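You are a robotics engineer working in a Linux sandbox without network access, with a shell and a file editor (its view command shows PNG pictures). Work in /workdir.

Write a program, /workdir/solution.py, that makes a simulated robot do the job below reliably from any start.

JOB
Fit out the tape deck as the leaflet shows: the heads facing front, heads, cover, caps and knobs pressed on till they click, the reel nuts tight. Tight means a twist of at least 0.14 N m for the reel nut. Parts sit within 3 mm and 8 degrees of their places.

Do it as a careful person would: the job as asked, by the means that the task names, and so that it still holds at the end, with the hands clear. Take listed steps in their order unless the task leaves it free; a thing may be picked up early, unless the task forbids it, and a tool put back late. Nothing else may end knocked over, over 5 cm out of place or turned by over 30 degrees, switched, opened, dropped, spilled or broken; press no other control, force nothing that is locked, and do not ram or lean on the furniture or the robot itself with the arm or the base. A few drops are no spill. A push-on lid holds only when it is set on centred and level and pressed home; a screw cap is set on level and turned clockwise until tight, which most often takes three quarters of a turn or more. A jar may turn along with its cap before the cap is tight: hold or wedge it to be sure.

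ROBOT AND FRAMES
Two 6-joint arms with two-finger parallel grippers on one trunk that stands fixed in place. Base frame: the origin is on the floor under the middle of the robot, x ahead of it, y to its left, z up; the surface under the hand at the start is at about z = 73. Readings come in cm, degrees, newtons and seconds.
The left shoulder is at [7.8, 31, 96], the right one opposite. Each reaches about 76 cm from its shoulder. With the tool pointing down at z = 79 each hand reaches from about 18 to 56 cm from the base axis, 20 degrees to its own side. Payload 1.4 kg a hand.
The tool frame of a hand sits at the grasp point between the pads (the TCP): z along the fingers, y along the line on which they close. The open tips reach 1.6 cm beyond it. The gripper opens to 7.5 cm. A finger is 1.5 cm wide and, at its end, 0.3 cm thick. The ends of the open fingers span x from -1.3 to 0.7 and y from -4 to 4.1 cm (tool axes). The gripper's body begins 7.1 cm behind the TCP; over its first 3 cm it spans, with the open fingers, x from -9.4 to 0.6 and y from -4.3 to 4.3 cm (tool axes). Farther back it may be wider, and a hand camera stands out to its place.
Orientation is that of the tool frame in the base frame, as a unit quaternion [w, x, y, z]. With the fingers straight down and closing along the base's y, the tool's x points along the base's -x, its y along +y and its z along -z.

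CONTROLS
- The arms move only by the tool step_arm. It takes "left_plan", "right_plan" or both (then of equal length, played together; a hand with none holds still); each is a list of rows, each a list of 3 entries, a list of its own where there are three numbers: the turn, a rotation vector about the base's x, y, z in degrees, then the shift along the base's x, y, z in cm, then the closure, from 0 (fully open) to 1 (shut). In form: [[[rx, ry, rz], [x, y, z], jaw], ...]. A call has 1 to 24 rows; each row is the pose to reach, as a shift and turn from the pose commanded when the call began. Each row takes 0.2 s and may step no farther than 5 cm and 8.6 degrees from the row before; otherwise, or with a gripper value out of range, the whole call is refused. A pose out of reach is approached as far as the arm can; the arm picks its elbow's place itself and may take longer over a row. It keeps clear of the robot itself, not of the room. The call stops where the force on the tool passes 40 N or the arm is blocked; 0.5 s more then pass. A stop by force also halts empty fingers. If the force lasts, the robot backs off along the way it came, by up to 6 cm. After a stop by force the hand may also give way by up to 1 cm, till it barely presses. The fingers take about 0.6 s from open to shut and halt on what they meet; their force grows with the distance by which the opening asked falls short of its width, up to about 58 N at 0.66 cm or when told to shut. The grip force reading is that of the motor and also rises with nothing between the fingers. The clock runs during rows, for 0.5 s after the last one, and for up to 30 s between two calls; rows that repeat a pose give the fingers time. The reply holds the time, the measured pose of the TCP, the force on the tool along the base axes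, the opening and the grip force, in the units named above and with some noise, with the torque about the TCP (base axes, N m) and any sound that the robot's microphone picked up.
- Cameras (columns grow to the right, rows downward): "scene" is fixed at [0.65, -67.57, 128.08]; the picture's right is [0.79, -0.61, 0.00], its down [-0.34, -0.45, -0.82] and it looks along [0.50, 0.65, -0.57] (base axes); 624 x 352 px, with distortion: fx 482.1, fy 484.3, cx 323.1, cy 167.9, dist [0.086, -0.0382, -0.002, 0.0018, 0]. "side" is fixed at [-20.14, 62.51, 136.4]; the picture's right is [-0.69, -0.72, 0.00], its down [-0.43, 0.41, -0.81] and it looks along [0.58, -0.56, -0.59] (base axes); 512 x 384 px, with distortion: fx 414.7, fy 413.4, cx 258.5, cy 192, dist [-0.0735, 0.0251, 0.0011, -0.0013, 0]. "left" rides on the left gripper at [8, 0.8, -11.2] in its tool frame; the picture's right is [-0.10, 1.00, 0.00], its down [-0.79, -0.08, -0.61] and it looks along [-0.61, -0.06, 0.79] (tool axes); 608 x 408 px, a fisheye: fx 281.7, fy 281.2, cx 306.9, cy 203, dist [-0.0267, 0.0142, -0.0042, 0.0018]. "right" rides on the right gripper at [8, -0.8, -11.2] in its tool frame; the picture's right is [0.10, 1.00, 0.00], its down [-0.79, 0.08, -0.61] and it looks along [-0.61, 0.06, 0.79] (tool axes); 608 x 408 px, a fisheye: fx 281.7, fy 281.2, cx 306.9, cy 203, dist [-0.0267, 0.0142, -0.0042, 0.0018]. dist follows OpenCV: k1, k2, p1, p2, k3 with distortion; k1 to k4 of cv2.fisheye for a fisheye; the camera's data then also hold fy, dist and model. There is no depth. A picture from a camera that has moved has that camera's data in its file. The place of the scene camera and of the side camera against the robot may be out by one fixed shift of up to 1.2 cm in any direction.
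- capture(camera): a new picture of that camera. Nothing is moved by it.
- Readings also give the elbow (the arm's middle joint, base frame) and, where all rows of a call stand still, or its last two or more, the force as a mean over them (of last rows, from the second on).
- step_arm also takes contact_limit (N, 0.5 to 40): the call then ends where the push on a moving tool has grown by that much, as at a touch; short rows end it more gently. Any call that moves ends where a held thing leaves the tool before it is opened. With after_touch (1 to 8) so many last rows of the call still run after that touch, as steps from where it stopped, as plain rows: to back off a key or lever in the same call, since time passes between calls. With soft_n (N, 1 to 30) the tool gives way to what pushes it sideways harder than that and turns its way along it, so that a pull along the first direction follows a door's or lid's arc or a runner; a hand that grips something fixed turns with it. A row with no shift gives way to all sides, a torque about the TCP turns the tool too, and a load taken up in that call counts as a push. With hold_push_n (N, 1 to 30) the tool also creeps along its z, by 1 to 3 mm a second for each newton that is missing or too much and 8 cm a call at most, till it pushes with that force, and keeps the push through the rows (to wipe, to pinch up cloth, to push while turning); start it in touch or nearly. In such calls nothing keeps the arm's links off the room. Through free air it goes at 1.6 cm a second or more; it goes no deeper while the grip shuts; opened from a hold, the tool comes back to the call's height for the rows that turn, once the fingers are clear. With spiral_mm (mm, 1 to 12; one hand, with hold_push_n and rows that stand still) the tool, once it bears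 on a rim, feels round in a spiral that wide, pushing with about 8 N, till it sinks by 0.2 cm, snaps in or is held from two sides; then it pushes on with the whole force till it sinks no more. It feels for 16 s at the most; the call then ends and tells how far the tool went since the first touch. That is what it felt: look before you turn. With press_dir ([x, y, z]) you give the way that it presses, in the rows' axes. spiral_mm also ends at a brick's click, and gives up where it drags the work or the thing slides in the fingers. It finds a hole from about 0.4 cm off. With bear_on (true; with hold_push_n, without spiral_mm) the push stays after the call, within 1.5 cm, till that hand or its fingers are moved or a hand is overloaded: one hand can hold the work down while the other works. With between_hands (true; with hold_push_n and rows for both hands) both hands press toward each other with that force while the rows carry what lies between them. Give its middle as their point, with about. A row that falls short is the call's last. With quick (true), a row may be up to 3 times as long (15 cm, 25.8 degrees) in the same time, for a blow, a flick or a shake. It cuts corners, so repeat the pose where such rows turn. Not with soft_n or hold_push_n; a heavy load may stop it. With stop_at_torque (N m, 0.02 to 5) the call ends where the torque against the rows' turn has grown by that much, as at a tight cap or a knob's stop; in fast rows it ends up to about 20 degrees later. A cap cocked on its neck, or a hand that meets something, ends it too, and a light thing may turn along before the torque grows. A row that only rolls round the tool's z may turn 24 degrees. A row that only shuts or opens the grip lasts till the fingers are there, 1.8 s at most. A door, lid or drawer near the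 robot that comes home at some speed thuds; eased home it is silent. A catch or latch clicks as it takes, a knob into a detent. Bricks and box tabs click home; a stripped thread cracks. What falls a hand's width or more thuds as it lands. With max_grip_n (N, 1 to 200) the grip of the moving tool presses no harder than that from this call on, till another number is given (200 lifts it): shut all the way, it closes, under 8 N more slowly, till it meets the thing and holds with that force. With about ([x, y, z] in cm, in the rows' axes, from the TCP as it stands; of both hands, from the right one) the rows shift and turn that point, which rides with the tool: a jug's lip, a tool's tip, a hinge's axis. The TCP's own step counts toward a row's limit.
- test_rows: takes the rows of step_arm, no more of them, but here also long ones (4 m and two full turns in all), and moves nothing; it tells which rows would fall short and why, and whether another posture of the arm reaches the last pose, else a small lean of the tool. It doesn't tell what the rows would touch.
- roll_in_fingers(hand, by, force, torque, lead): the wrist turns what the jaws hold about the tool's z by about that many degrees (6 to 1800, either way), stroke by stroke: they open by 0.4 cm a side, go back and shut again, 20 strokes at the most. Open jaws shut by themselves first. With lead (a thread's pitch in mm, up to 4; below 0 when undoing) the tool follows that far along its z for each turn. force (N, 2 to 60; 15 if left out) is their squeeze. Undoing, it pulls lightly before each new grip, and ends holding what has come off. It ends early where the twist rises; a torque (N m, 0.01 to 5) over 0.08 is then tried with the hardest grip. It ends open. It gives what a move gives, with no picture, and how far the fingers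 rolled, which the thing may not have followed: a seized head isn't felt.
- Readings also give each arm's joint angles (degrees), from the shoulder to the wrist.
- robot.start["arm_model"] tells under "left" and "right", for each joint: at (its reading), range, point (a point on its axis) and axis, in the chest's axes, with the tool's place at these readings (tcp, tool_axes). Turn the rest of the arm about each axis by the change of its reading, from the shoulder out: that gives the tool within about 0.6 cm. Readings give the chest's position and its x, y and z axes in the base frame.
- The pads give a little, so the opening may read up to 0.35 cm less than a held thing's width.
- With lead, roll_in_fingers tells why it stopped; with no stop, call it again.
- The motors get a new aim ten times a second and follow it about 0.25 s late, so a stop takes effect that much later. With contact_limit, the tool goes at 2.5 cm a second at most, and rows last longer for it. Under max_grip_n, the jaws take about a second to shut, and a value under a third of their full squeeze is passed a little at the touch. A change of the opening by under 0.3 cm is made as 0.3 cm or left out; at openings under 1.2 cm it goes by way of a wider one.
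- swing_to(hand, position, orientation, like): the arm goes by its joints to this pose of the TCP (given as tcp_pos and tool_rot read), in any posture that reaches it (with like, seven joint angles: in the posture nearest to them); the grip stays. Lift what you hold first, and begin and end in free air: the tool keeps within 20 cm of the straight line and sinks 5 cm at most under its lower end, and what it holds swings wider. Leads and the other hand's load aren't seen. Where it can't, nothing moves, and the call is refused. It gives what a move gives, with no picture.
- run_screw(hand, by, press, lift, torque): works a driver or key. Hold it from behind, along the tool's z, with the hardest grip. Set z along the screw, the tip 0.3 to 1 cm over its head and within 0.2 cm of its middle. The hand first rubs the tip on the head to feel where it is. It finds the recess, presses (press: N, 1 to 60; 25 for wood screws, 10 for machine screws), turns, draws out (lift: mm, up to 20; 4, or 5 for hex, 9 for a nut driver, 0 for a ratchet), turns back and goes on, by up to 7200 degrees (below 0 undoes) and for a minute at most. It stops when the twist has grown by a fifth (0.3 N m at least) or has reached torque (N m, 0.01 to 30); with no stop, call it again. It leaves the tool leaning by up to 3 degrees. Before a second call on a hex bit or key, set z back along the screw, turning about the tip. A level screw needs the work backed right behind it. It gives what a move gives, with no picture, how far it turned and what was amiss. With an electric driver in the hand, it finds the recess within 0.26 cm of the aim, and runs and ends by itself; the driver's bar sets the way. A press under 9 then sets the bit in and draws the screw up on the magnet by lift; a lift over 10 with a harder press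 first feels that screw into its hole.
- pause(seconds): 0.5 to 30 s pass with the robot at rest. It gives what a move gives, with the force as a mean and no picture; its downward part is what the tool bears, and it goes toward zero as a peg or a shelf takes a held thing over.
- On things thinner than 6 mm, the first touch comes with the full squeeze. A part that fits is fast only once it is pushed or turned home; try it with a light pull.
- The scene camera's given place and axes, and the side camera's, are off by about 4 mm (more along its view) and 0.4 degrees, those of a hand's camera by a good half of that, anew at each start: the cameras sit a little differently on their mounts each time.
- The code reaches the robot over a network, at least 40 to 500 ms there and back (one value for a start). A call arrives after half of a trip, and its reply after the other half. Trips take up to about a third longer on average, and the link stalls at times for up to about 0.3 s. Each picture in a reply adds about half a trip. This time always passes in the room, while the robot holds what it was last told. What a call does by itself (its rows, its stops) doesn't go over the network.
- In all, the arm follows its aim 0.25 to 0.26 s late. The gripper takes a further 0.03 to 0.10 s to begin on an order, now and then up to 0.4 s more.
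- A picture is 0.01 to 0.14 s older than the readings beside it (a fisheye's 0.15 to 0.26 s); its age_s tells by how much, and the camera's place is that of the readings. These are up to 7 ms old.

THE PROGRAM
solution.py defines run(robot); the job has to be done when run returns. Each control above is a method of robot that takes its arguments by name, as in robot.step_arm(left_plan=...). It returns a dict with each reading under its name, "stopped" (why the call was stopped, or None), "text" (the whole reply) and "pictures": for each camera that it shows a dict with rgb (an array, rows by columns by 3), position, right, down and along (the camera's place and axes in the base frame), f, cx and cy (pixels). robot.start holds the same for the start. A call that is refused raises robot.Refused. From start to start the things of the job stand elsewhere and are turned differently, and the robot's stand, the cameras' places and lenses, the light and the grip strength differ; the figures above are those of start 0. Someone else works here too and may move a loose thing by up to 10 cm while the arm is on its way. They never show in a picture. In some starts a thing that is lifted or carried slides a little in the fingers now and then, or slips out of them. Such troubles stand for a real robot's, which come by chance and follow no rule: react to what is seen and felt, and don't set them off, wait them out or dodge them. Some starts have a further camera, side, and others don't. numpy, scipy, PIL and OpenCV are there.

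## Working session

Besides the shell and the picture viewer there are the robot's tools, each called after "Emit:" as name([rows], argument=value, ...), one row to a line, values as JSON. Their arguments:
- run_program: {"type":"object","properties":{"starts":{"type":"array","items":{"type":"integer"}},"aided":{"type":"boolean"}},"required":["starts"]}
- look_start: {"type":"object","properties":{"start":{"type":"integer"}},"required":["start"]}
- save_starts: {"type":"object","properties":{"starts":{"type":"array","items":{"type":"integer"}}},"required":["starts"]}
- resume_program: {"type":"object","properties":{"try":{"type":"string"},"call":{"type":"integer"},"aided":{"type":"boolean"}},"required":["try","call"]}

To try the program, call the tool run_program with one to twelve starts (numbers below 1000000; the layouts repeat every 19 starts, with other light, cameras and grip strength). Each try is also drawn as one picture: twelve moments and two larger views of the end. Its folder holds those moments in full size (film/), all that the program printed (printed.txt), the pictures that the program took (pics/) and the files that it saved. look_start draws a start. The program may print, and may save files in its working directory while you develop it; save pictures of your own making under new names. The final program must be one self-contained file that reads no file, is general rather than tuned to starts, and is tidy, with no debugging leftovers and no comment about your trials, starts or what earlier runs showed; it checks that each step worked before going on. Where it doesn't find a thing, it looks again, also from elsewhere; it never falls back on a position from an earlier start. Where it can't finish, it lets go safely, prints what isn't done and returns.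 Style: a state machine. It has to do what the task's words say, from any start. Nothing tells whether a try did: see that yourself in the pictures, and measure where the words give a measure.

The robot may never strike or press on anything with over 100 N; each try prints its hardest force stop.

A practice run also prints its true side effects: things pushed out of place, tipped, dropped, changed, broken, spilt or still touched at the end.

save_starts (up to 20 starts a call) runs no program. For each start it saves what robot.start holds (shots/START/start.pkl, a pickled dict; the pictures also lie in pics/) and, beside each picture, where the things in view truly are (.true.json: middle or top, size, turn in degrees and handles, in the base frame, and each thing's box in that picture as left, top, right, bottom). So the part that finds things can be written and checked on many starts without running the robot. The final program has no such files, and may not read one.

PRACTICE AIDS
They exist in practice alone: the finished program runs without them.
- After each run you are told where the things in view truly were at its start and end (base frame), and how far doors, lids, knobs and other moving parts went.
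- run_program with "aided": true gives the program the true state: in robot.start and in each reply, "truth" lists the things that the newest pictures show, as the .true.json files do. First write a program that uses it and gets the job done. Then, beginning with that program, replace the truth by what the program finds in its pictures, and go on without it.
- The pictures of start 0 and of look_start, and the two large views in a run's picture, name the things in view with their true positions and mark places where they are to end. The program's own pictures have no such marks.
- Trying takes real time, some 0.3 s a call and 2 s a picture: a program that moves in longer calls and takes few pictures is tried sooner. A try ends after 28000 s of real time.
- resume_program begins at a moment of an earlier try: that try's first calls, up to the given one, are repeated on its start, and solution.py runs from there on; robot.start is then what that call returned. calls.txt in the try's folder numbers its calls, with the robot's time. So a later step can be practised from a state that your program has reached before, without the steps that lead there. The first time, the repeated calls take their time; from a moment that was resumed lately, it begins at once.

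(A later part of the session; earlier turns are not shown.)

```bash
cd /workdir; ls; ls runs | tail -8; wc -l src/*; cat dev/lg.sh; cat dev/runner.py
```

```text
dev
pics
runs
shots
solution.py
src
start0
v
blind8
blind9
fake0
fake0.out
fake1
fake1.out
fake7
fake7.out
    98 src/a_geometry.py
   104 src/b_shapes.py
    72 src/c_kinematics.py
   214 src/d_pictures.py
   203 src/e_scene.py
   254 src/f_calibration.py
   190 src/g_arm.py
   248 src/h_finding.py
   389 src/i_planning.py
   646 src/j_job.py
  2418 total
#!/bin/bash
# lg.sh run [from] [to] : compact log
awk -v a=${2:-0} -v b=${3:-99999} '$1>=a && $1<=b' /workdir/runs/$1/log.txt | grep -v -E " swing [a-z]+ [0-9] True None| look [a-z]+ True|== (CHOOSE|PLAN|PRESS|RELEASE|CHECK|ENTER)" | sed 's/  */ /g' | cut -c1-${W:-230}
"""dev runner: loads src/* as module sol, logs notes, checkpoints the job at each state"""
import sys,os,types,pickle,time,traceback,io,glob,shutil
sys.path.insert(0,'/workdir/dev')
import lib
def module(note=None):
    m=types.ModuleType('sol'); sys.modules['sol']=m
    if note: m.note=note
    lib.load(m.__dict__); m.np.set_printoptions(suppress=True,precision=2,linewidth=250,legacy='1.25')
    return m
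def constants(m):
    c={k:v for k,v in vars(m).items() if isinstance(v,(m.Kind,m.Body,m.Thing))}
    c.update({f'HEADS{k}':h for k,h in enumerate(m.HEADS)}); return c
def dumps(m,job,extra):
    ids={id(v):k for k,v in constants(m).items()}; ids[id(job.robot)]='robot'
    f=io.BytesIO(); p=pickle.Pickler(f); p.persistent_id=lambda o:ids.get(id(o)); p.dump((job,extra)); return f.getvalue()
def loads(m,data,robot):
    c=constants(m); c['robot']=robot
    u=pickle.Unpickler(io.BytesIO(data)); u.persistent_load=c.__getitem__; return u.load()
def checkpoints(run):
    out=[]
    with open(f'/workdir/runs/{run}/states.pkl','rb') as f:
        while True:
            try: out.append(pickle.load(f))
            except (EOFError,pickle.UnpicklingError): return out
def fmt(a):
    import numpy as np
    if isinstance(a,(float,np.floating)): return '%.2f'%a
    if isinstance(a,(list,tuple)): return '('+' '.join(map(fmt,a))+')'
    if isinstance(a,np.ndarray) and a.ndim==1: return '['+' '.join(('%.2f'%x).replace('0.','.',1) if abs(x)<1 and a.dtype.kind=='f' else '%.1f'%x if a.dtype.kind=='f' else str(x) for x in a)+']'
    return str(a)
def main(robot,steps=None,seconds=3600,resume=None,patch=None):
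    lib.watchdog(seconds); robot=lib.Recorder(robot); log=open('log.txt','w'); T0=time.time(); C0=time.process_time()
    def note(*a): print('%4d'%robot.n,*map(fmt,a),file=log,flush=True)
    m=module(note); states=open('states.pkl','wb')
    open('source.py','w').write(''.join(open(f).read() for f in sorted(glob.glob('/workdir/src/[a-z]_*.py'))))
    if patch: patch(m)
    if resume:
        n,name,data=[c for c in checkpoints(resume[0]) if c[0]==resume[1]][resume[2] if len(resume)>2 else -1]
        job,_=loads(m,data,robot); job.state=m.State[name]; robot.n=n
    else:
        job=m.Job(robot)
        if steps is not None: job.steps=steps(job.steps)
    for s in m.State:
        def wrap(f,s=s):
            def g(self,*a):
                if not a: pickle.dump((robot.n,s.name,dumps(m,self,None)),states); states.flush()
                return f(self,*a)
            return g
        setattr(m.Job,s.value,wrap(getattr(m.Job,s.value)))
    try: job.run()
    except Exception: traceback.print_exc(file=sys.stdout); traceback.print_exc(file=log)
    print('real %.0f cpu %.0f calls %d'%(time.time()-T0,time.process_time()-C0,robot.n))
def number(): return int(os.getcwd().split('start')[-1].split('_')[0])
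```

```bash
cd /workdir; cat src/j_job.py
```

```text
# ---------------------------------------------------------------------------------------------- the job

CLUTTER = Thing('clutter', Shape(blocks=[(*TABLE_X, *TABLE_Y, 0, 4.5)], step=50), np.eye(4))
SURVEY_PLACES = [(8, -17), (26, -11), (42, -11), (41, 5), (25, 6)]  # for the right half of the table
BEARING_POSES = [((37, 14, 103), -15, 5), ((50, 10, 100), -20, 15), ((31, 20, 100), -25, 5), ((44, 4, 102), -30, 10)]  # for the left arm
THREAD_START, PITCH = 0.78, 0.125  # of a reel nut, above its seat
TIGHTENING_TORQUE = 0.25  # N m
MOST_STATES, MOST_SETBACKS = 600, 9


class Trouble(Exception):
    """A step went wrong."""


class Slipped(Trouble):
    """The part has left the fingers."""


class State(enum.Enum):
    """Each state is a method of Job, which returns the next."""
    ORIENT = 'orient'
    FIND = 'find'
    CHOOSE = 'choose'
    PLAN = 'plan'
    PICK = 'pick'
    PUT_DOWN = 'put_down'
    ENTER = 'enter'
    PRESS = 'press'
    RELEASE = 'release'
    CHECK = 'check'
    PUSH_HOME = 'push_home'
    SPIN = 'spin'
    TIGHTEN = 'tighten'
    RECOVER = 'recover'
    FINISH = 'finish'


def is_low(arm, tool, place):
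    """Whether the hand's own camera would see a place at too flat an angle to tell how far off it is."""
    return angle_between(apply(tool, arm.calibration.mount[:3, 3]) - place, EZ) > 69


class Job:
    def __init__(self, robot):
        self.robot, self.bench = robot, Bench()
        self.bench.arms = [Arm(robot, side, self.bench) for side in ('left', 'right')]
        self.steps, self.seated = leaflet(), []
        self.hints, self.searches, self.full_reel = [], 0, None
        self.seat = self.part = self.leg = self.watcher = self.trouble = None
        self.grip = None  # the pose of the held part in the tool's frame
        self.shunned, self.setbacks, self.pushes = [], 0, 0
        self.state = State.ORIENT

    def run(self):
        for _ in range(MOST_STATES):
            note('==', self.state.name, self.seat and self.seat.name, 't', max(a.reply['time'] for a in self.bench.arms))  # dev
            if self.state is State.FINISH:
                break
            try:
                self.state = getattr(self, self.state.value)()
            except (Trouble, self.robot.Refused) as trouble:
                note('!! TROUBLE', repr(trouble))  # dev
                self.trouble, self.state = trouble, State.RECOVER
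                self.setbacks += 1
                if self.setbacks > MOST_SETBACKS:
                    break
        self.finish()

    # ------------------------------------------------------------------------------------------ moving and looking

    @property
    def arm(self):
        return self.leg.arm

    def loose(self, kind):
        return [p for p in self.bench.parts if p.kind is kind and p not in self.seated]

    def others(self):
        return [t for t in self.bench.things if t is not self.part]

    def held(self):
        return [] if self.grip is None else [Thing(self.part.name, self.part.shape, self.arm.tool @ self.grip)]

    def travel(self, arm, tool):
        """Takes an arm to a pose through free air, with the other one parked unless it holds the part."""
        for other in self.bench.arms:
            if other is not arm and not (self.grip is not None and other is self.arm):
                self.park(other)
        self.swing(arm, tool)

    def swing(self, arm, tool):
        loaded = self.grip is not None and arm is self.arm
        if not loaded and arm.opening > (1 - arm.closure) * FULL_OPENING + 1:
            arm.play([np.zeros(6)])
        for _ in range(3):
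            way = way_to(arm, tool, Thing('load', self.part.shape, self.grip) if loaded else None)
            if way is None:
                raise Trouble(f'the {arm.side} arm has no clear way')
            arm.parked = False
            arrived = arm.swing(way)
            note('   swing', arm.side, len(way), arrived, arm.reply['stopped'], apply(arm.tool, TIP) - apply(tool, TIP))  # dev
            if loaded:
                self.feel_grip()
            if arrived or arm.miss(tool, TIP) < 1.5:
                return
            if not arm.stretched:
                break
        raise Trouble(f'the {arm.side} arm was stopped on its way')

    def park(self, arm):
        if not arm.parked:
            self.swing(arm, arm.calibration.base() @ pose((27, 38 * arm.hand_side, 97), hand_axes(0, 0)))
            arm.parked = True
        if arm is self.watcher:
            self.watcher = None

    def shift(self, arm, way, **options):
        tool = arm.tool
        return arm.move(*[pose(step) @ tool for step in way], **options)

    def view_of(self, place, distance, unlike=()):
        """A list with a view of a place by the nearer of the arms that can get one; empty if neither can."""
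        for arm in sorted(self.bench.arms, key=lambda a: length(a.foot - place) + 8 * a.parked):
            tool = viewpoint(arm, place, distance, [view.eye for view in unlike])
            if tool is not None:
                arm.set_opening(FULL_OPENING)
                self.travel(arm, tool)
                return [arm.look()]
        return []

    def two_views(self, place, distance):
        views = self.view_of(place, distance)
        return views + self.view_of(place, distance, views)

    def feel_grip(self):
        if self.arm.opening < self.leg.grasp.width - 0.7:
            raise Slipped(f'the {self.part.name} slipped out of the fingers')

    def lose(self, part, place):
        """Forgets where a part is, and notes where to look for it first."""
        stand = stand_under(part)
        self.bench.parts = [t for t in self.bench.parts if t is not part and not (stand and t.shape is stand.shape and overlap(t, stand) > 0.3)]
        self.hints.append(np.r_[np.clip(place[:2], (-44, -15), (44, 14)), floor_heights(place, self.bench.deck) + 1])

    # ------------------------------------------------------------------------------------------ finding

    def orient(self):
        """Each arm finds the deck, and so itself."""
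        for arm in self.bench.arms:
            arm.calibration.restart(np.eye(4))
            arm.move(pose((27, 38 * arm.hand_side, 97), hand_axes(0, 0)))
            arm.parked = True
        for arm in self.bench.arms:
            for place, direction, tilt in BEARING_POSES:
                arm.calibration.restart(np.eye(4))
                arm.move(pose(np.multiply(place, (1, arm.hand_side, 1)), hand_axes(direction * arm.hand_side, tilt)))
                if arm.find_bearings():
                    break
            else:
                print('The tape deck was not found.')
                return State.FINISH
            arm.look()
            if arm is self.bench.arms[0]:
                arm.move(arm.calibration.base() @ pose((27, 38 * arm.hand_side, 97), hand_axes(0, 0)))
            else:
                arm.parked = False
        return State.FIND

    def missing(self):
        return [kind for kind in KINDS if kind is not HOLDERS and lacking(kind, self.bench.parts) > 0]

    def find(self):
        """Looks for the parts that aren't known: where they were lost, then all over the table, then again from elsewhere."""
        self.bench.unseen, views, self.searches = [CLUTTER], [], self.searches + 1
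        while self.hints:
            views += self.two_views(self.hints.pop(), 25)
        self.identify(views)
        for again in range(2):
            for side in (1, -1):
                if self.missing():
                    places = [np.array([side * x, y, 1.0]) for x, y in SURVEY_PLACES] + [np.array([side * 8, 0, 6.0])] * bool(self.leg)
                    views += [v for place in places for v in self.view_of(place, 24, views if again else ())]
                    self.identify(views if self.leg or side < 0 else [])
        self.bench.unseen = []
        return State.CHOOSE

    def identify(self, views):
        """Finds the missing parts in some views, with a closer look at those that don't show plainly."""
        if not views:
            return
        survey = Survey([view for view in views if view.trusted], self.bench.things)
        doubtful = [part for kinds in LOOK_ALIKES for part in survey.find(kinds)]
        note('   found', [(p.name, p.centre, p.sight, round(angle_between(p.pose[:3, 2], EZ))) for p in survey.things if p not in self.bench.things and p.sight])  # dev
        note('   doubtful', [(p.name, p.centre, p.sight, round(angle_between(p.pose[:3, 2], EZ))) for p in doubtful])  # dev
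        self.bench.parts, self.bench.unseen, unsure = survey.things[1:], [], []
        for part in surest(doubtful):
            outdone = sum(p.kind is part.kind and p.sight > part.sight + 0.12 for p in unsure) >= lacking(part.kind, self.bench.parts)
            if part.kind is not HOLDERS and not outdone and not clashes(part, self.bench.things) and sum(p.kind is part.kind for p in unsure) < 3:
                close = self.two_views(part.centre, 17)
                views += close
                alike = next(kinds for kinds in LOOK_ALIKES if part.kind in kinds)
                part = surest(fit_at(kind, part.centre, close, self.bench.things) for kind in alike)[0]
                note('   closer', part.name, part.sight, part.centre, angle_between(part.pose[:3, 2], EZ))  # dev
                unsure += [] if self.admit(part, part.kind.plain) else [part]
        for part in surest(unsure):
            self.admit(part, (0.72 if self.searches < 2 else 0.6) * part.kind.plain)
        for head in [p for p in self.bench.parts if p.kind in HEADS and not self.leg and not stand_under(p)]:
            around = apply(pose((*head.centre[:2], 0.5)), circle(3.0, 0, 1.5)[:, :3])
            holder = surest(fit_at(HOLDERS, place, views, self.bench.things) for place in around if not head.centre[2] > PLATE_Z)
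            note('   holder', [(h.centre, h.sight) for h in holder[:1]])  # dev
            self.bench.parts += [h for h in holder[:1] if h.sight > 0.65 and not clashes(h, [t for t in self.bench.parts if t is not head])]
        if len(self.loose(REELS)) == 2 and self.full_reel not in self.bench.parts:
            note('   tape', [(r.centre, tape_on(r, views)) for r in self.loose(REELS)])  # dev
            self.full_reel = max(self.loose(REELS), key=lambda reel: tape_on(reel, views))

    def admit(self, part, least_sight):
        """Takes a part as known if it shows well enough and there is room for it."""
        admitted = part.sight > least_sight and lacking(part.kind, self.bench.parts) > 0 and not clashes(part, self.bench.things)
        self.bench.parts += filter(None, (part, stand_under(part))) if admitted else []
        return admitted

    def choose(self):
        """Takes the next seat in the leaflet's order, and the part for it."""
        open_seats = next(filter(None, ([seat for seat in step if not seat.done] for step in self.steps)), None)
        if not open_seats:
            return State.FINISH
        # A head that has fallen over needs the hand to lie low beside its slot, so it goes in before its neighbours.
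        seat = min(open_seats, key=lambda s: not (s.kind in HEADS and any(p.pose[2, 2] < 0.9 for p in self.loose(s.kind))))
        if seat is not self.seat:
            self.seat, self.shunned, self.setbacks, self.pushes = seat, [], 0, 0
        seats, parts = [s for s in open_seats if s.kind is seat.kind], self.loose(seat.kind)
        if len(parts) < len(seats):
            raise Trouble(f'the {seat.kind.name} was not found')
        order = min(itertools.permutations(parts), key=lambda o: sum(length(p.centre - s.pose(self.bench)[:3, 3]) ** 2 for p, s in zip(o, seats)))
        self.part = self.full_reel if len(seats) == 2 and self.full_reel in parts else order[seats.index(seat)]
        return State.PLAN

    def plan(self):
        legs = plan(self.bench, self.part, site_of(self.part), self.seat.site(self.bench), self.shunned)
        if not legs:
            self.lose(self.part, self.part.centre)
            raise Trouble(f'no way was found to take the {self.part.name}')
        self.leg = legs[0]
        return State.PICK

    # ------------------------------------------------------------------------------------------ taking and putting down

    def confirm(self, views):
        """Updates the part's pose from views, and tells whether it and the parts around are still there."""
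        at, seen = track(self.part, views, self.others())
        note('   track', at[:3, 3] - self.part.pose[:3, 3], np.degrees(difference(at, self.part.pose)[3:]), seen)  # dev
        gone = [p for p in self.bench.parts if p.kind not in (None, HOLDERS) and p not in self.seated and p is not self.part
                and self.searches < 8 and views and views[0].placed and is_gone(p, views[0], self.bench.things)]
        if seen < 0.5 * self.part.kind.plain:
            gone.append(self.part)
        else:
            self.part.pose = at
        for part in gone:
            note('   GONE', part.name, part.centre)  # dev
            self.lose(part, part.centre)
        return not gone

    def pick(self):
        arm, part, stop, grasp = self.arm, self.part, self.leg.start, self.leg.grasp
        planned, above = part.pose, pose(stop.empty_way[-1]) @ stop.tool
        low = is_low(arm, above, part.centre) or part.kind is REELS
        if low and not self.confirm(self.view_of(part.centre, 20 + part.shape.radius)):
            return State.FIND
        arm.set_opening(stop.opening)
        self.travel(arm, part.pose @ inverse(planned) @ above)
        view = arm.look()
        if not low and not self.confirm([view]):
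            return State.FIND
        motion = part.pose @ inverse(planned)
        if length(difference(part.pose, planned) * (1, 1, 1, 3, 3, 3)) > 0.5:
            return State.PLAN
        tool, at = motion @ stop.tool, motion @ stop.pose
        way = [pose(step) @ tool for step in [*stop.empty_way[-2::-1], 0.45 * stop.empty_way[0]]]
        arm.move(*way, pace=0.5)
        arm.settle(way[-1], 0.2, 1)
        arm.move(tool, pace=0.25)
        note('   down', apply(arm.tool, TIP) - apply(tool, TIP), arm.felt('ft_force'), arm.reply['stopped'])  # dev
        if arm.miss(tool, TIP) < 0.6:
            arm.settle(tool, 0.15, 2)
        if arm.miss(tool, TIP) < 0.4:
            grip = inverse(arm.tool) @ at
            arm.open_to(0, max_grip_n=10 if part.kind is REELS else self.squeeze())
            note('   shut', arm.opening, grasp.width, apply(arm.tool, TIP) - apply(tool, TIP))  # dev
            if -0.45 < arm.opening - grasp.width < (0.6 if part.kind is REELS else 0.2):
                return self.lift(grip)
        self.shunned.append(stop.tool)
        arm.open_to(stop.opening)
        self.shift(arm, stop.empty_way, pace=0.5)
        self.lose(part, part.centre)
        raise Trouble(f'the fingers did not get hold of the {part.name}')

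    def squeeze(self):
        return 200 if self.part.shape in (HEAD, REEL) else 40 if self.seat.clicks else 25
< truncated lines 301-387 >
...elf.part.shape
        hand = [Thing('hand', hand_at(arm.opening, True), arm.tool)] * bool(self.watcher)
        view = (self.watcher or arm).look(self.held() + hand, loaded=resting and not self.watcher)
        if not self.watcher and not resting:
            return self.fit_grip(view, 0.04, 0.08, 1.0)
        if view.placed:
            tool, things = arm.tool if self.watcher else view.tool, self.others() + hand
            at = believed = tool @ self.grip
            if resting:
                at = pose(EZ * (apply(self.seat.pose(self.bench), self.nose)[2] + self.seat.entry - apply(at, self.nose)[2])) @ at
            shifts = grid(*[spread(-0.6, 0.6, 0.06)] * 2, (0,)).reshape(-1, 3)
            best = shifts[np.argmax(support(shape, at, [view], things, shifts, 1.0) - 0.1 * length(shifts))]
            freedom = freedom_of(np.diag([0.2, 0.2, 0.02 if resting else 0.15]), np.diag([1.5, 1.5, 0.0 if self.part.kind.round else 0.5]))
            at = refine(shape, pose(best) @ at, [view], freedom, things, expected=at)
            note('   held', resting, apply(at, self.nose) - apply(believed, self.nose), np.degrees(difference(at, believed)[3:]), support(shape, at, [view], things))  # dev
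            if support(shape, at, [view], things)[0] > 0.15:
                self.grip = inverse(tool) @ (at if not (resting and self.watcher) else pose(EZ * (believed[2, 3] - at[2, 3])) @ at)
        return None

    def enter(self):
        """Gets the part onto its post or into its slot, looking where it has come to rest after each miss."""
        arm, seat = self.arm, self.seat
        self.travel(arm, self.goal(seat.entry + 1.2))
        arm.sounds = ''
        for attempt in range(10):
            if not self.watcher and (attempt == 3 or attempt == 0 and is_low(arm, arm.tool, seat.pose(self.bench)[:3, 3])):
                self.post_watcher()
            self.sight_held()
            around = 0.11 * (attempt > 3) * turn(EZ, 140 * attempt) @ EX
            entered = self.sweep(around, attempt) if self.part.shape is HEAD else self.peck(around)
            self.feel_grip()
            if entered:
                return State.PRESS
            self.sight_held(resting=True)
            arm.move(self.goal(seat.entry + 1.0), steady=True)
        self.shunned.append(self.leg.end.tool)
        raise Trouble(f'the {self.part.name} would not go into its place')

    def peck(self, offset):
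        """Lowers the part onto its post, and tells whether it went on."""
        arm, entry = self.arm, self.seat.entry
        holes = apply(self.grip, [self.nose + x * EX for x in ((-6, 6) if self.part.kind is COVERS else (0,))])
        arm.move(self.goal(entry + 0.7, offset), pace=0.4)
        for height in (0.4, 0.3, 0.25, 0.25):
            if not arm.move(self.goal(entry + height, offset)):
                return False
            note('   hover', self.over_seat(), np.degrees(difference(arm.tool, self.goal(0))[3:]))  # dev
            if length((apply(arm.tool, holes) - apply(self.goal(0, offset), holes))[:, :2]).max() < 0.07:
                break
        arm.move(self.goal(entry - 0.8, offset), pace=0.15)
        note('   peck', self.over_seat(), entry, arm.felt('ft_force'), arm.sounds)  # dev
        return self.over_seat()[2] < entry - 0.4 and length(self.over_seat()[:2]) < 0.5

    def sweep(self, offset, attempt):
        """Draws a head's blade, one corner down, over its slot till that corner is caught, then rights it and presses.

        It tells whether the blade went in.
        """
        arm, entry = self.arm, self.seat.entry
        pointing = self.leg.end.tool[:3, 2] @ self.bench.deck.pose[:3, :3]
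        x, y = np.where(abs(pointing[:2]) > 0.1, -np.sign(pointing[:2]), (-1) ** attempt)
        way, lean = np.array([x, y, 0]), np.array([-7 * y, 3.5 * x, 0])
        start = self.goal(entry + 0.4, offset - 0.28 * way, lean)
        arm.move(start, pace=0.5)
        arm.settle(start, 0.1, 2, apply(self.grip, self.nose))
        note('   start', self.over_seat())  # dev
        arm.move(self.goal(entry - 0.25, offset - 0.28 * way, lean), self.goal(entry - 0.35, offset + 0.55 * way, lean), pace=0.07)
        note('   swept', self.over_seat(), arm.felt('ft_force'))  # dev
        righted = self.goal(entry - 0.3, offset)
        arm.move(self.goal(entry - 0.6, offset + 0.3 * way), self.pressing(righted, 9), pace=0.2, steady=True)
        note('   righted', self.over_seat(), np.degrees(difference(arm.tool, self.goal(0))[3:]), arm.felt('ft_force'), arm.sounds)  # dev
        if 'snap' not in arm.sounds and self.over_seat()[2] > entry - 0.45:
            arm.move(self.pressing(righted, 16), pace=0.15, steady=True)
            note('   pressed', self.over_seat(), np.degrees(difference(arm.tool, self.goal(0))[3:]), arm.felt('ft_force'), arm.sounds)  # dev
        return 'snap' in arm.sounds or self.over_seat()[2] < entry - 0.5

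    def pressing(self, tool, force):
        return self.arm.pressing(tool, apply(tool @ self.grip, self.nose), -force * EZ)

    def press(self):
        """Lowers the part to its seat and, if it is one that clicks, presses till it does."""
        arm, seat = self.arm, self.seat
        lowest = THREAD_START - 0.25 if seat.kind is NUTS else self.leg.end.pose[2, 3] - seat.pose(self.bench)[2, 3] if seat.kind is REELS else -0.05
        if 'snap' not in arm.sounds and self.part.shape is not HEAD:
            arm.move(self.goal(lowest), pace=0.25, steady=True)
            note('   lowered', self.over_seat(), arm.felt('ft_force'), arm.sounds)  # dev
        for force in (14, 22, 30) if seat.clicks else ():
            if 'snap' not in arm.sounds:
                arm.move(self.pressing(self.goal(0), force), pace=0.15, steady=True)
                note('   press', force, self.over_seat(), np.degrees(difference(arm.tool, self.goal(0))[3:]), arm.felt('ft_force'), arm.sounds, arm.reply['stopped'])  # dev
        if seat.clicks and not arm.reply['stopped']:
            arm.move(self.goal(0), pace=0.4, steady=True)
        return State.RELEASE

    def release(self):
        self.let_go(self.leg.end)
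        return State.CHECK

    def height_over_seat(self):
        """How high above its seat a picture shows the part, or None if it isn't there."""
        part, seat = self.part, self.seat.pose(self.bench)
        views, things = self.views_from_above(seat[:3, 3]), self.others()
        shifts = np.outer(spread(-0.1, self.seat.entry + 0.2, 0.05), EZ)
        at = pose(shifts[np.argmax(support(part.shape, seat, views, things, shifts, 0.7))]) @ seat
        part.pose = refine(part.shape, at, views, freedom_of(np.diag([0.02, 0.02, 0.3]), np.diag([1.5, 1.5, 0.0])), things)
        seen = sight(part.kind, part.pose, views, things)
        note('   height', part.pose[:3, 3] - seat[:3, 3], np.degrees(difference(part.pose, seat)[3:]), seen)  # dev
        return part.pose[2, 3] - seat[2, 3] if seen > 0.45 * part.kind.plain else None

    def check(self):
        """Sees whether the part has stayed in its place and is all the way down."""
        height, seat = self.height_over_seat(), self.seat
        if height is None or height > seat.entry - 0.15:
            self.lose(self.part, seat.pose(self.bench)[:3, 3])
            raise Trouble(f'the {self.part.name} has not stayed in its place')
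        if seat.kind is NUTS:
            return State.SPIN
        if height > 0.19 or seat.clicks and 'snap' not in self.arm.sounds:
            return State.PUSH_HOME
        return self.accept()

    def accept(self):
        self.part.pose, self.seat.done = self.seat.pose(self.bench), True
        self.seated.append(self.part)
        return State.CHOOSE

    def touch_pose(self, point):
        """A tool pose in which the shut fingers' lowest edge is on a point of the part's top."""
        choices = list(itertools.product(range(0, 360, 15), range(20, 51, 5)))
        tools = np.array([pose(point + 0.7 * EZ, hand_axes(*choice)) @ pose(-LOWEST_CORNERS[0]) for choice in choices])
        tool = next(easiest(self.arm, tools, [tilt / 40 for _, tilt in choices], 0, 0.6, obstacles(self.arm, self.part)), None)
        if tool is None:
            raise Trouble(f'the top of the {self.part.name} is out of reach')
        return pose(-0.7 * EZ) @ tool

    def push_home(self):
        """Pushes with the shut fingers on a part that is in its place but not all the way down."""
        arm, part = self.arm, self.part
        self.pushes += 1
        if self.pushes > 3:
            print(f'The {self.seat.name} would not go all the way down.')
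            return State.FINISH
        beside_post = 0 if self.seat.clicks else min(0.75 * part.shape.high[0], 1.2)
        point = part.pose[:3, 3] + part.shape.high[2] * EZ + beside_post * unit((arm.foot - part.centre) * (1, 1, 0))
        tool, travel = self.touch_pose(point), part.pose[2, 3] - self.seat.pose(self.bench)[2, 3]
        arm.open_to(0, max_grip_n=10)
        self.travel(arm, pose(2 * EZ) @ tool)
        arm.look()
        arm.move(pose(0.4 * EZ) @ tool, pace=0.4)
        arm.move(pose(-travel * EZ) @ tool, arm.pressing(pose(-travel * EZ) @ tool, point, -(18 + 4 * self.pushes if self.seat.clicks else 6) * EZ), pace=0.15)
        note('   pushed', apply(arm.tool, LOWEST_CORNERS[0]) - point, arm.felt('ft_force'), arm.sounds)  # dev
        arm.move(pose(RISE * EZ) @ tool, pace=0.4, steady=True)
        arm.open_to(FULL_OPENING)
        return State.CHECK

    # ------------------------------------------------------------------------------------------ the nuts

    def nut_height(self):
        height = self.height_over_seat()
        if height is None:
            self.lose(self.part, self.seat.pose(self.bench)[:3, 3])
            raise Trouble('the reel nut has come off its spindle')
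        return height

    def spin(self):
        """Runs the nut down its thread with a fingertip that goes round on its top."""
        arm, seat, stalls = self.arm, self.seat.pose(self.bench), 0
        height = self.part.pose[2, 3] - seat[2, 3]
        for _ in range(6):
            top = seat[:3, 3] + (height + NUT.high[2]) * EZ
            tool, turns_left = self.touch_pose(top), min(4, height / PITCH + 1)
            arm.open_to(0, max_grip_n=10)
            self.travel(arm, pose(0.95 * EX + 1.5 * EZ) @ tool)
            arm.move(pose(0.95 * EX + 0.4 * EZ) @ tool, pace=0.4)
            pressed = arm.pressing(tool, top, -4 * EZ)
            arm.move(pose(0.95 * EX) @ pressed, pace=0.15)
            note('   touch', apply(arm.tool, LOWEST_CORNERS[0]) - top, arm.felt('ft_force'))  # dev
            arm.move(*[pose(1.2 * turn(EZ, -360 * f) @ EX - min(height, PITCH * f) * EZ) @ pressed for f in np.arange(0.1, turns_left, 0.1)], steady=True)
            note('   orbited', turns_left, apply(arm.tool, LOWEST_CORNERS[0]) - top, arm.felt('ft_force'))  # dev
            arm.set_opening(4.5)
            self.shift(arm, [RISE * EZ], pace=0.4)
            before, height = height, self.nut_height()
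            stalls += before - height < 0.08
            if height < 0.06 or stalls > (height > 0.15):
                break
        return State.TIGHTEN

    def stroke(self):
        """Tool poses along the longest clockwise turn that the hand can make about the nut."""
        arm, axis = self.arm, self.seat.pose(self.bench)[:3, 3]
        middle, things = np.r_[axis[:2], self.part.pose[2, 3] + 1.1], obstacles(arm, self.part)
        directions, arcs = heading(axis - arm.foot) + np.arange(98, -99, -7), []
        for tilt in range(0, 51, 10):
            tools = np.array([pose(middle, hand_axes(d, tilt)) @ pose(-np.array(BITES[tilt > 20][0])) for d in directions])
            fine = [cost < 1.8 and clearance(arm_balls(arm, q, 4.2), things) > 0.3 for cost, q in zip(strain(arm, tools), arm.calibration.joints(tools)[0])]
            arcs += [[tools[k] for k in run] for ok, run in itertools.groupby(range(len(tools)), fine.__getitem__) if ok]
        arc = max(arcs, key=lambda tools: min(len(tools), 15), default=[])
        if len(arc) < 4:
            raise Trouble('the reel nut cannot be turned')
        return arc[max(0, (len(arc) - 15) // 2):][:15]

    def tighten(self):
        """Turns the nut with the fingers, stroke by stroke, till it is down and has twice stopped the hand."""
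        arm, stops = self.arm, 0
        for _ in range(50):
            arc = self.stroke()
            arm.set_opening(4.4)
            self.travel(arm, pose(2 * EZ) @ arc[0])
            arm.move(arc[0], pace=0.3)
            arm.settle(arc[0], 0.15, 2)
            arm.open_to(0, max_grip_n=20)
            note('   gripped', arm.opening, arm.felt('wrist_torque'))  # dev
            gripped = 2.4 < arm.opening < 3.2
            if gripped:
                start = arm.tool  # dev
                arm.move(*[pose(-PITCH * k * 7 / 360 * EZ) @ tool for k, tool in enumerate(arc)][1:], pace=0.6, stop_at_torque=TIGHTENING_TORQUE)
                note('   turned', np.degrees(difference(arm.tool, start)[5]), len(arc) * 7 - 7, arm.opening, arm.felt('wrist_torque'), arm.reply['stopped'], arm.sounds)  # dev
            stopped = gripped and 'torque' in (arm.reply['stopped'] or '')
            arm.open_to(4.4)
            self.shift(arm, [2.5 * EZ], pace=0.5)
            stops = stops + 1 if self.nut_height() < 0.15 and stopped else 0
            if stops == 2:
                return self.accept()
        print(f'The {self.seat.name} would not get tight.')
        return State.FINISH

    # ------------------------------------------------------------------------------------------ setbacks and the end

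    def recover(self):
        """Gets the hand clear, puts back what it holds, and starts the seat over."""
        if self.grip is not None:
            self.shift(self.arm, [2 * EZ], pace=0.4)
            if isinstance(self.trouble, Slipped):
                self.lose(self.part, (self.arm.tool @ self.grip)[:3, 3])
                self.grip = None
            else:
                return State.ENTER if self.part.kind is REELS else self.put_down(self.leg.start)
        for arm in self.bench.arms:
            if not arm.parked:
                self.shift(arm, [2 * EZ], pace=0.5)
        return State.FIND

    def finish(self):
        """Lets go, takes the hands clear and tells what isn't done."""
        actions = [lambda: self.grip is not None and self.put_down(self.leg.start)]
        actions += [functools.partial(self.park, arm) for arm in self.bench.arms if self.bench.deck]
        for action in actions:
            try:
                action()
            except (Trouble, self.robot.Refused) as trouble:
                self.trouble = trouble
        undone = [seat.name for step in self.steps for seat in step if not seat.done]
        if undone:
            print(f'Not done: {", ".join(undone)}.', f'The last trouble: {self.trouble}.' if self.trouble else '')
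        else:
            print('The tape deck is fitted out.')


def run(robot):
    Job(robot).run()
```

```bash
cd /workdir; sed -n 299,390p src/j_job.py
```

```text
    def squeeze(self):
        return 200 if self.part.shape in (HEAD, REEL) else 40 if self.seat.clicks else 25

    def lift(self, grip):
        """Takes the part up, with its pose in the fingers as they have centred and squared it."""
        arm, part, nominal = self.arm, self.part, inverse(self.leg.grasp.tool)
        grip = moved(grip, spin=rotation_vector(align(grip[:3, :3] @ self.leg.grasp.tool[:3, 1], EY)), about=apply(grip, part.shape.centre))
        self.grip = pose(EY * (apply(nominal, part.shape.centre) - apply(grip, part.shape.centre))) @ grip
        self.bench.parts.remove(part)
        if part.kind is not REELS:
            self.fit_grip(arm.picture(), 0.15, 0.03)
        self.shift(arm, self.leg.start.loaded_way, pace=0.4, max_grip_n=self.squeeze())
        self.feel_grip()
        return State.ENTER if self.leg.end.site.seat else State.PUT_DOWN

    def fit_grip(self, view, level, upright, slide=0.0):
        """Fits the part's pose in the fingers to the hand's own view, given how far it may be off level, upright and sliding down."""
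        shape, own, down = self.part.shape, view.in_hand(), unit(-view.tool[2, :3] * (1, 0, 1))
        ahead, things = cross(EY, down), [Thing(t.name, t.shape, inverse(view.tool) @ t.pose) for t in self.others()]
        shifts = grid(spread(-level, level, 0.05), spread(0, slide, 0.05)).reshape(-1, 2) @ (ahead, down)
        scores = support(shape, self.grip, [own], things, shifts, 0.7) - 0.05 * length(shifts)
        grip = pose(shifts[np.argmax(scores)] @ down * down) @ self.grip
        leaning = self.leg.start.pose[2, :3].max() < 0.995
        grip = refine(shape, pose(shifts[np.argmax(scores)]) @ self.grip, [own], freedom_of([level * ahead, upright * down, 0.02 * EY], [(3 if leaning else 1) * EY]),
                      things, expected=grip)
        note('   grip', (grip[:3, 3] - self.grip[:3, 3]) @ np.array([ahead, EY, down]).T, np.degrees(difference(grip, self.grip)[4]), support(shape, grip, [own], things))  # dev
        self.grip = grip

    def holding_at(self, at):
        """The tool's pose that has the held part at a pose; with a reel, the hand keeps the axes that were planned."""
        tool = at @ inverse(self.grip)
        if self.part.kind is REELS or not np.isfinite(strain(self.arm, tool)[0]):
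            axes = (at @ self.leg.grasp.tool)[:3, :3]
            return pose(apply(at, self.nose) - axes @ apply(self.grip, self.nose), axes)
        return tool

    def let_go(self, stop):
        arm = self.arm
        self.part.pose, self.grip = arm.tool @ self.grip, None
        self.bench.parts.append(self.part)
        arm.open_to(stop.opening)
        self.shift(arm, stop.empty_way, pace=0.4)

    def put_down(self, stop=None):
        """Sets the part down to take it anew."""
        arm, stop = self.arm, stop or self.leg.end
        self.travel(arm, self.holding_at(pose(stop.loaded_way[-1]) @ stop.pose))
        self.fit_grip(arm.look(self.held()), 0.04, 0.08, 1.0)
        arm.move(self.holding_at(pose(0.3 * stop.loaded_way[0]) @ stop.pose), pace=0.5)
        arm.move(self.holding_at(pose(-0.12 * EZ) @ stop.pose), pace=0.2)
        self.feel_grip()
        self.let_go(stop)
        self.part.pose = stop.pose
        return State.PLAN if self.confirm(self.views_from_above(self.part.centre)) else State.FIND

    def views_from_above(self, place):
        return self.view_of(place, 18 + self.part.shape.radius) if is_low(self.arm, self.arm.tool, place) else [self.arm.look()]

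    # ------------------------------------------------------------------------------------------ fitting

    @property
    def nose(self):
        """The point of the part that goes first onto its post or into its slot."""
        return self.part.shape.low[2] * EZ

    def goal(self, height, offset=(0, 0, 0), lean=(0, 0, 0)):
        """The tool's pose with the part's nose so high over its seat, shifted and leaning (degrees) in the deck's axes."""
        seat = self.seat.pose(self.bench)
        at = pose(apply(seat, self.nose) - self.leg.end.pose[:3, :3] @ self.nose, self.leg.end.pose[:3, :3] if self.part.kind.round else seat[:3, :3])
        return self.holding_at(moved(at, seat[:3, :3] @ offset + height * EZ, seat[:3, :3] @ np.radians(lean), apply(seat, self.nose)))

    def over_seat(self):
        """Where the held part's nose is from its seated place, in the deck's axes."""
        return apply(inverse(self.seat.pose(self.bench)) @ self.arm.tool @ self.grip, self.nose) - self.nose

    def post_watcher(self):
        """Brings the other hand's camera to where it sees the held part from above."""
        other = next(arm for arm in self.bench.arms if arm is not self.arm)
        place = apply(self.arm.tool @ self.grip, self.part.shape.high[2] * EZ) + 0.1 * EZ
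        tool = viewpoint(other, place, 19 + 0.5 * self.part.shape.radius, screens=[Thing('hand', hand_at(self.arm.opening, True), self.arm.tool)])
        if tool is not None:
            other.set_opening(FULL_OPENING)
            self.travel(other, tool)
            self.watcher = other
        note('   watcher', tool is not None)  # dev

    def sight_held(self, resting=False):
        """Learns from a picture where the held part is. If it rests on top of its post or slot, its height is known."""
        arm, shape = self.arm, self.part.shape
        hand = [Thing('hand', hand_at(arm.opening, True), arm.tool)] * bool(self.watcher)
        view = (self.watcher or arm).look(self.held() + hand, loaded=resting and not self.watcher)
        if not self.watcher and not resting:
```

```bash
cd /workdir; grep -n "== CHOOSE" runs/016_start133/log.txt | tail -20; echo; grep -n "== CHOOSE" runs/016_start141/log.txt | tail -20; wc -l runs/016*/log.txt
```

```text
139: 124 == CHOOSE play head t 208.30
155: 131 == CHOOSE capstan sleeve t 220.50
177: 148 == CHOOSE capstan sleeve t 241.00
199: 165 == CHOOSE pinch roller t 260.40
223: 183 == CHOOSE left guide roller t 284.30
250: 201 == CHOOSE right guide roller t 306.20
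428: 361 == CHOOSE right guide roller t 561.60
451: 378 == CHOOSE right guide roller t 594.70
474: 396 == CHOOSE right guide roller t 621.30
499: 419 == CHOOSE cap of the pinch roller t 650.90
522: 437 == CHOOSE cap of the left guide roller t 671.50
549: 461 == CHOOSE cap of the right guide roller t 697.30
603: 507 == CHOOSE head cover t 755.20
628: 527 == CHOOSE knob 1 t 780.20
651: 545 == CHOOSE knob 2 t 801.30
674: 563 == CHOOSE knob 3 t 821.50
696: 579 == CHOOSE left reel table t 844.40
720: 597 == CHOOSE right reel table t 867.90
750: 624 == CHOOSE full reel t 919.40
792: 662 == CHOOSE empty reel t 975.50

29:  30 == CHOOSE None t 41.60
69:  68 == CHOOSE erase head t 98.90
93:  87 == CHOOSE record head t 122.70
117: 109 == CHOOSE play head t 149.30
142: 129 == CHOOSE capstan sleeve t 178.70
166: 149 == CHOOSE pinch roller t 206.60
191: 169 == CHOOSE left guide roller t 226.20
216: 190 == CHOOSE right guide roller t 252.60
242: 213 == CHOOSE cap of the pinch roller t 276.20
265: 232 == CHOOSE cap of the left guide roller t 296.90
288: 250 == CHOOSE cap of the right guide roller t 320.60
316: 275 == CHOOSE head cover t 348.70
343: 298 == CHOOSE knob 1 t 375.20
370: 321 == CHOOSE knob 2 t 400.80
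394: 340 == CHOOSE knob 3 t 423.20
426: 367 == CHOOSE left reel table t 452.60
449: 384 == CHOOSE right reel table t 474.90
476: 407 == CHOOSE full reel t 530.00
513: 439 == CHOOSE empty reel t 586.20
   849 runs/016_start133/log.txt
   470 runs/016_start134/log.txt
   638 runs/016_start141/log.txt
   413 runs/016_start155/log.txt
  2370 total
```

```bash
cd /workdir; W=170 dev/lg.sh 016_start133 662 | head -70; echo; W=170 dev/lg.sh 016_start141 439 | head -100
```

```text
 662 height [.01 .01 -.08] [.48 .02 -.00] 0.91
 662 plan reel nut 2.70 ((left 2.94 h90 t10 c0.0 [-23. 3.] h75 t10 c0.2 ))
 662 == PICK left reel nut t 975.50
 666 track [.04 -.01 -.00] [.00 .00 .00] 1.02
 668 down [-.08 -.02 .15] [.10 .08 1.5] None
 671 shut 2.92 2.94 [-.02 .03 -.06]
 672 grip [-.01 .00 .00] -0.04 [.58]
 675 grip [-.00 -.00 .02] 0.26 [.57]
 677 hover [-.02 .08 1.9] [.03 -.07 .02]
 678 hover [-.03 .05 1.9] [-.08 -.06 .02]
 679 peck [.05 .01 .87] 1.60 [-.20 -.82 1.8] 
 680 lowered [.02 .02 .70] [-1.6 -5.5 3.0] 
 683 height [.01 -.00 .76] [.20 .44 -.00] 1.05
 683 == SPIN left reel nut t 1000.00
 687 touch [.89 -.12 .04] [.22 .31 6.8]
 689 orbited 4 [.06 -.30 -.25] [-1.8 .83 13.7]
 691 height [.01 -.01 .79] [-.34 .01 .00] 1.11
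 695 touch [.89 -.22 -.02] [1.1 2.2 10.9]
 697 orbited 4 [.50 -.11 -.17] [-1.7 -1.5 17.3]
 699 height [.01 -.00 .77] [-.03 -.71 .00] 1.11
 699 == TIGHTEN left reel nut t 1035.60
 702 gripped 2.85 [-.09 .16 -.07]
 704 turned -97.68 98 2.73 [-.04 -.10 .07] None 
 707 height [-.01 .01 .65] [-.19 .71 .00] 0.89
 710 gripped 2.85 [-.09 .12 -.05]
 712 turned -97.49 98 2.77 [-.02 -.10 .05] None 
 715 height [-.00 .00 .63] [.47 .57 -.00] 0.92
 718 gripped 2.85 [.06 .02 .01]
 720 turned -97.55 98 2.73 [.14 -.00 .07] None 
 723 height [-.01 .00 .62] [.09 .85 .00] 0.91
 726 gripped 2.85 [-.08 .07 -.03]
 728 turned -97.23 98 2.73 [-.02 -.08 .09] None 
 731 height [-.01 .00 .60] [.28 .82 .00] 0.90
 735 gripped 2.85 [.10 -.03 -.01]

 439 height [-.02 .01 -.12] [.66 -.08 -.00] 1.11
 439 plan reel nut 2.90 ((right 2.94 h120 t20 c0.0 [23. 2.] h151 t20 c0.3 ))
 439 == PICK left reel nut t 586.20
 443 track [-.00 -.00 .01] [.00 .00 .00] 0.88
 446 down [.11 -.02 .12] [.90 .29 1.8] None
 448 shut 2.81 2.94 [-.03 .11 -.05]
 449 grip [-.06 .01 -.00] -0.08 [.64]
 452 grip [.00 .00 .03] -0.08 [.49]
 454 hover [-.03 .05 2.0] [-.20 -.15 -.12]
 455 peck [-.15 .07 .76] 1.60 [-.80 .46 4.8] 
 456 lowered [-.15 .05 .69] [1.7 -.35 7.6] 
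 459 height [-.00 -.00 .78] [.43 -.17 -.00] 1.02
 459 == SPIN left reel nut t 609.70
 463 touch [1.1 -.01 -.02] [-4.3 1.2 9.2]
 465 orbited 4 [1.1 .10 -.17] [-1.1 -1.6 18.8]
 467 height [-.01 .01 .76] [.24 .69 -.00] 1.01
 471 touch [1.1 -.09 .07] [-1.0 2.0 5.8]
 473 orbited 4 [.41 -.01 -.26] [-5.7 .13 8.7]
 475 height [-.00 -.00 .78] [.23 .02 .00] 0.99
 475 == TIGHTEN left reel nut t 643.00
 479 gripped 2.77 [-.07 -.05 -.05]
 481 turned -97.97 98 2.74 [-.03 .03 .08] None 
 484 height [-.00 .00 .74] [.43 -.31 -.00] 0.94
 487 gripped 2.84 [-.04 .01 .04]
 489 turned -97.25 98 2.74 [-.11 .09 .06] None 
 492 height [-.00 .00 .67] [.17 -.03 .00] 0.93
 495 gripped 2.84 [-.01 .07 -.04]
 497 turned -97.40 98 2.74 [-.07 -.05 .10] None 
 500 height [-.00 -.00 .66] [.05 .15 .00] 0.96
 504 gripped 2.84 [.05 .14 -.01]
 506 turned -97.38 98 2.74 [-.05 .19 .06] None 
 509 height [.01 .00 .65] [.07 .27 .00] 0.94
 513 gripped 2.84 [.10 .10 .00]
 515 turned -97.20 98 2.74 [-.08 .07 .07] None 
 518 height [.00 .00 .61] [.10 .19 .00] 0.97
 522 gripped 2.84 [.02 .06 -.05]
 524 turned -97.51 98 2.74 [-.14 .08 .09] None 
 527 height [.00 -.00 .59] [-.22 -.20 -.00] 0.98
 532 gripped 2.84 [-.05 -.10 .02]
 534 turned -97.34 98 2.74 [-.05 -.06 .07] None 
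 537 height [.00 -.00 .54] [.03 .05 .00] 0.97
 542 gripped 2.84 [.04 .08 .02]
 544 turned -97.55 98 2.74 [-.05 -.02 .11] None 
 547 height [.00 .00 .51] [.23 .08 -.00] 0.94
 550 gripped 2.84 [-.08 -.03 -.03]
 552 turned -97.07 98 2.74 [-.08 .11 .09] None 
 555 height [-.00 -.00 .50] [-.16 .18 -.00] 0.94
 558 gripped 2.84 [.01 -.04 -.00]
 560 turned -97.64 98 2.74 [.06 .12 .06] None 
 563 height [-.00 .01 .47] [.34 .36 -.00] 0.97
 566 gripped 2.84 [-.08 -.06 -.03]
 568 turned -97.31 98 2.74 [-.09 -.11 .03] None 
 571 height [-.00 .00 .44] [.38 .19 -.00] 0.92
 575 gripped 2.84 [-.13 -.17 -.02]
 577 turned -97.56 98 2.74 [-.00 .22 .09] None 
 580 height [.00 -.00 .37] [-.26 .12 .00] 0.97
 583 gripped 2.84 [.09 .13 .04]
 585 turned -97.33 98 2.74 [-.03 .08 .06] None 
 588 height [.00 .00 .38] [.12 -.11 -.00] 0.94
 591 gripped 2.84 [.07 .08 -.02]
 593 turned -96.92 98 2.74 [-.05 .12 .06] None 
 596 height [-.00 -.00 .32] [-.06 .17 -.00] 0.98
 601 gripped 2.81 [.04 .02 .04]
 603 turned -97.65 98 2.74 [-.06 -.03 .09] None 
 606 height [-.00 .00 .30] [.08 .39 -.00] 0.96
 611 gripped 2.84 [.05 .03 .02]
 613 turned -97.44 98 2.74 [-.04 -.04 .04] None 
 616 height [.00 -.00 .28] [.01 -.20 .00] 0.98
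 619 gripped 2.84 [.04 .04 -.02]
 621 turned -97.70 98 2.74 [.02 -.05 .09] None 
 624 height [.00 .00 .19] [-.27 .47 .00] 0.95
 627 gripped 2.84 [-.04 -.00 .01]
 629 turned -97.17 98 2.74 [-.02 .12 .05] None 
 632 height [.01 .01 .26] [.19 .39 .00] 0.96
```

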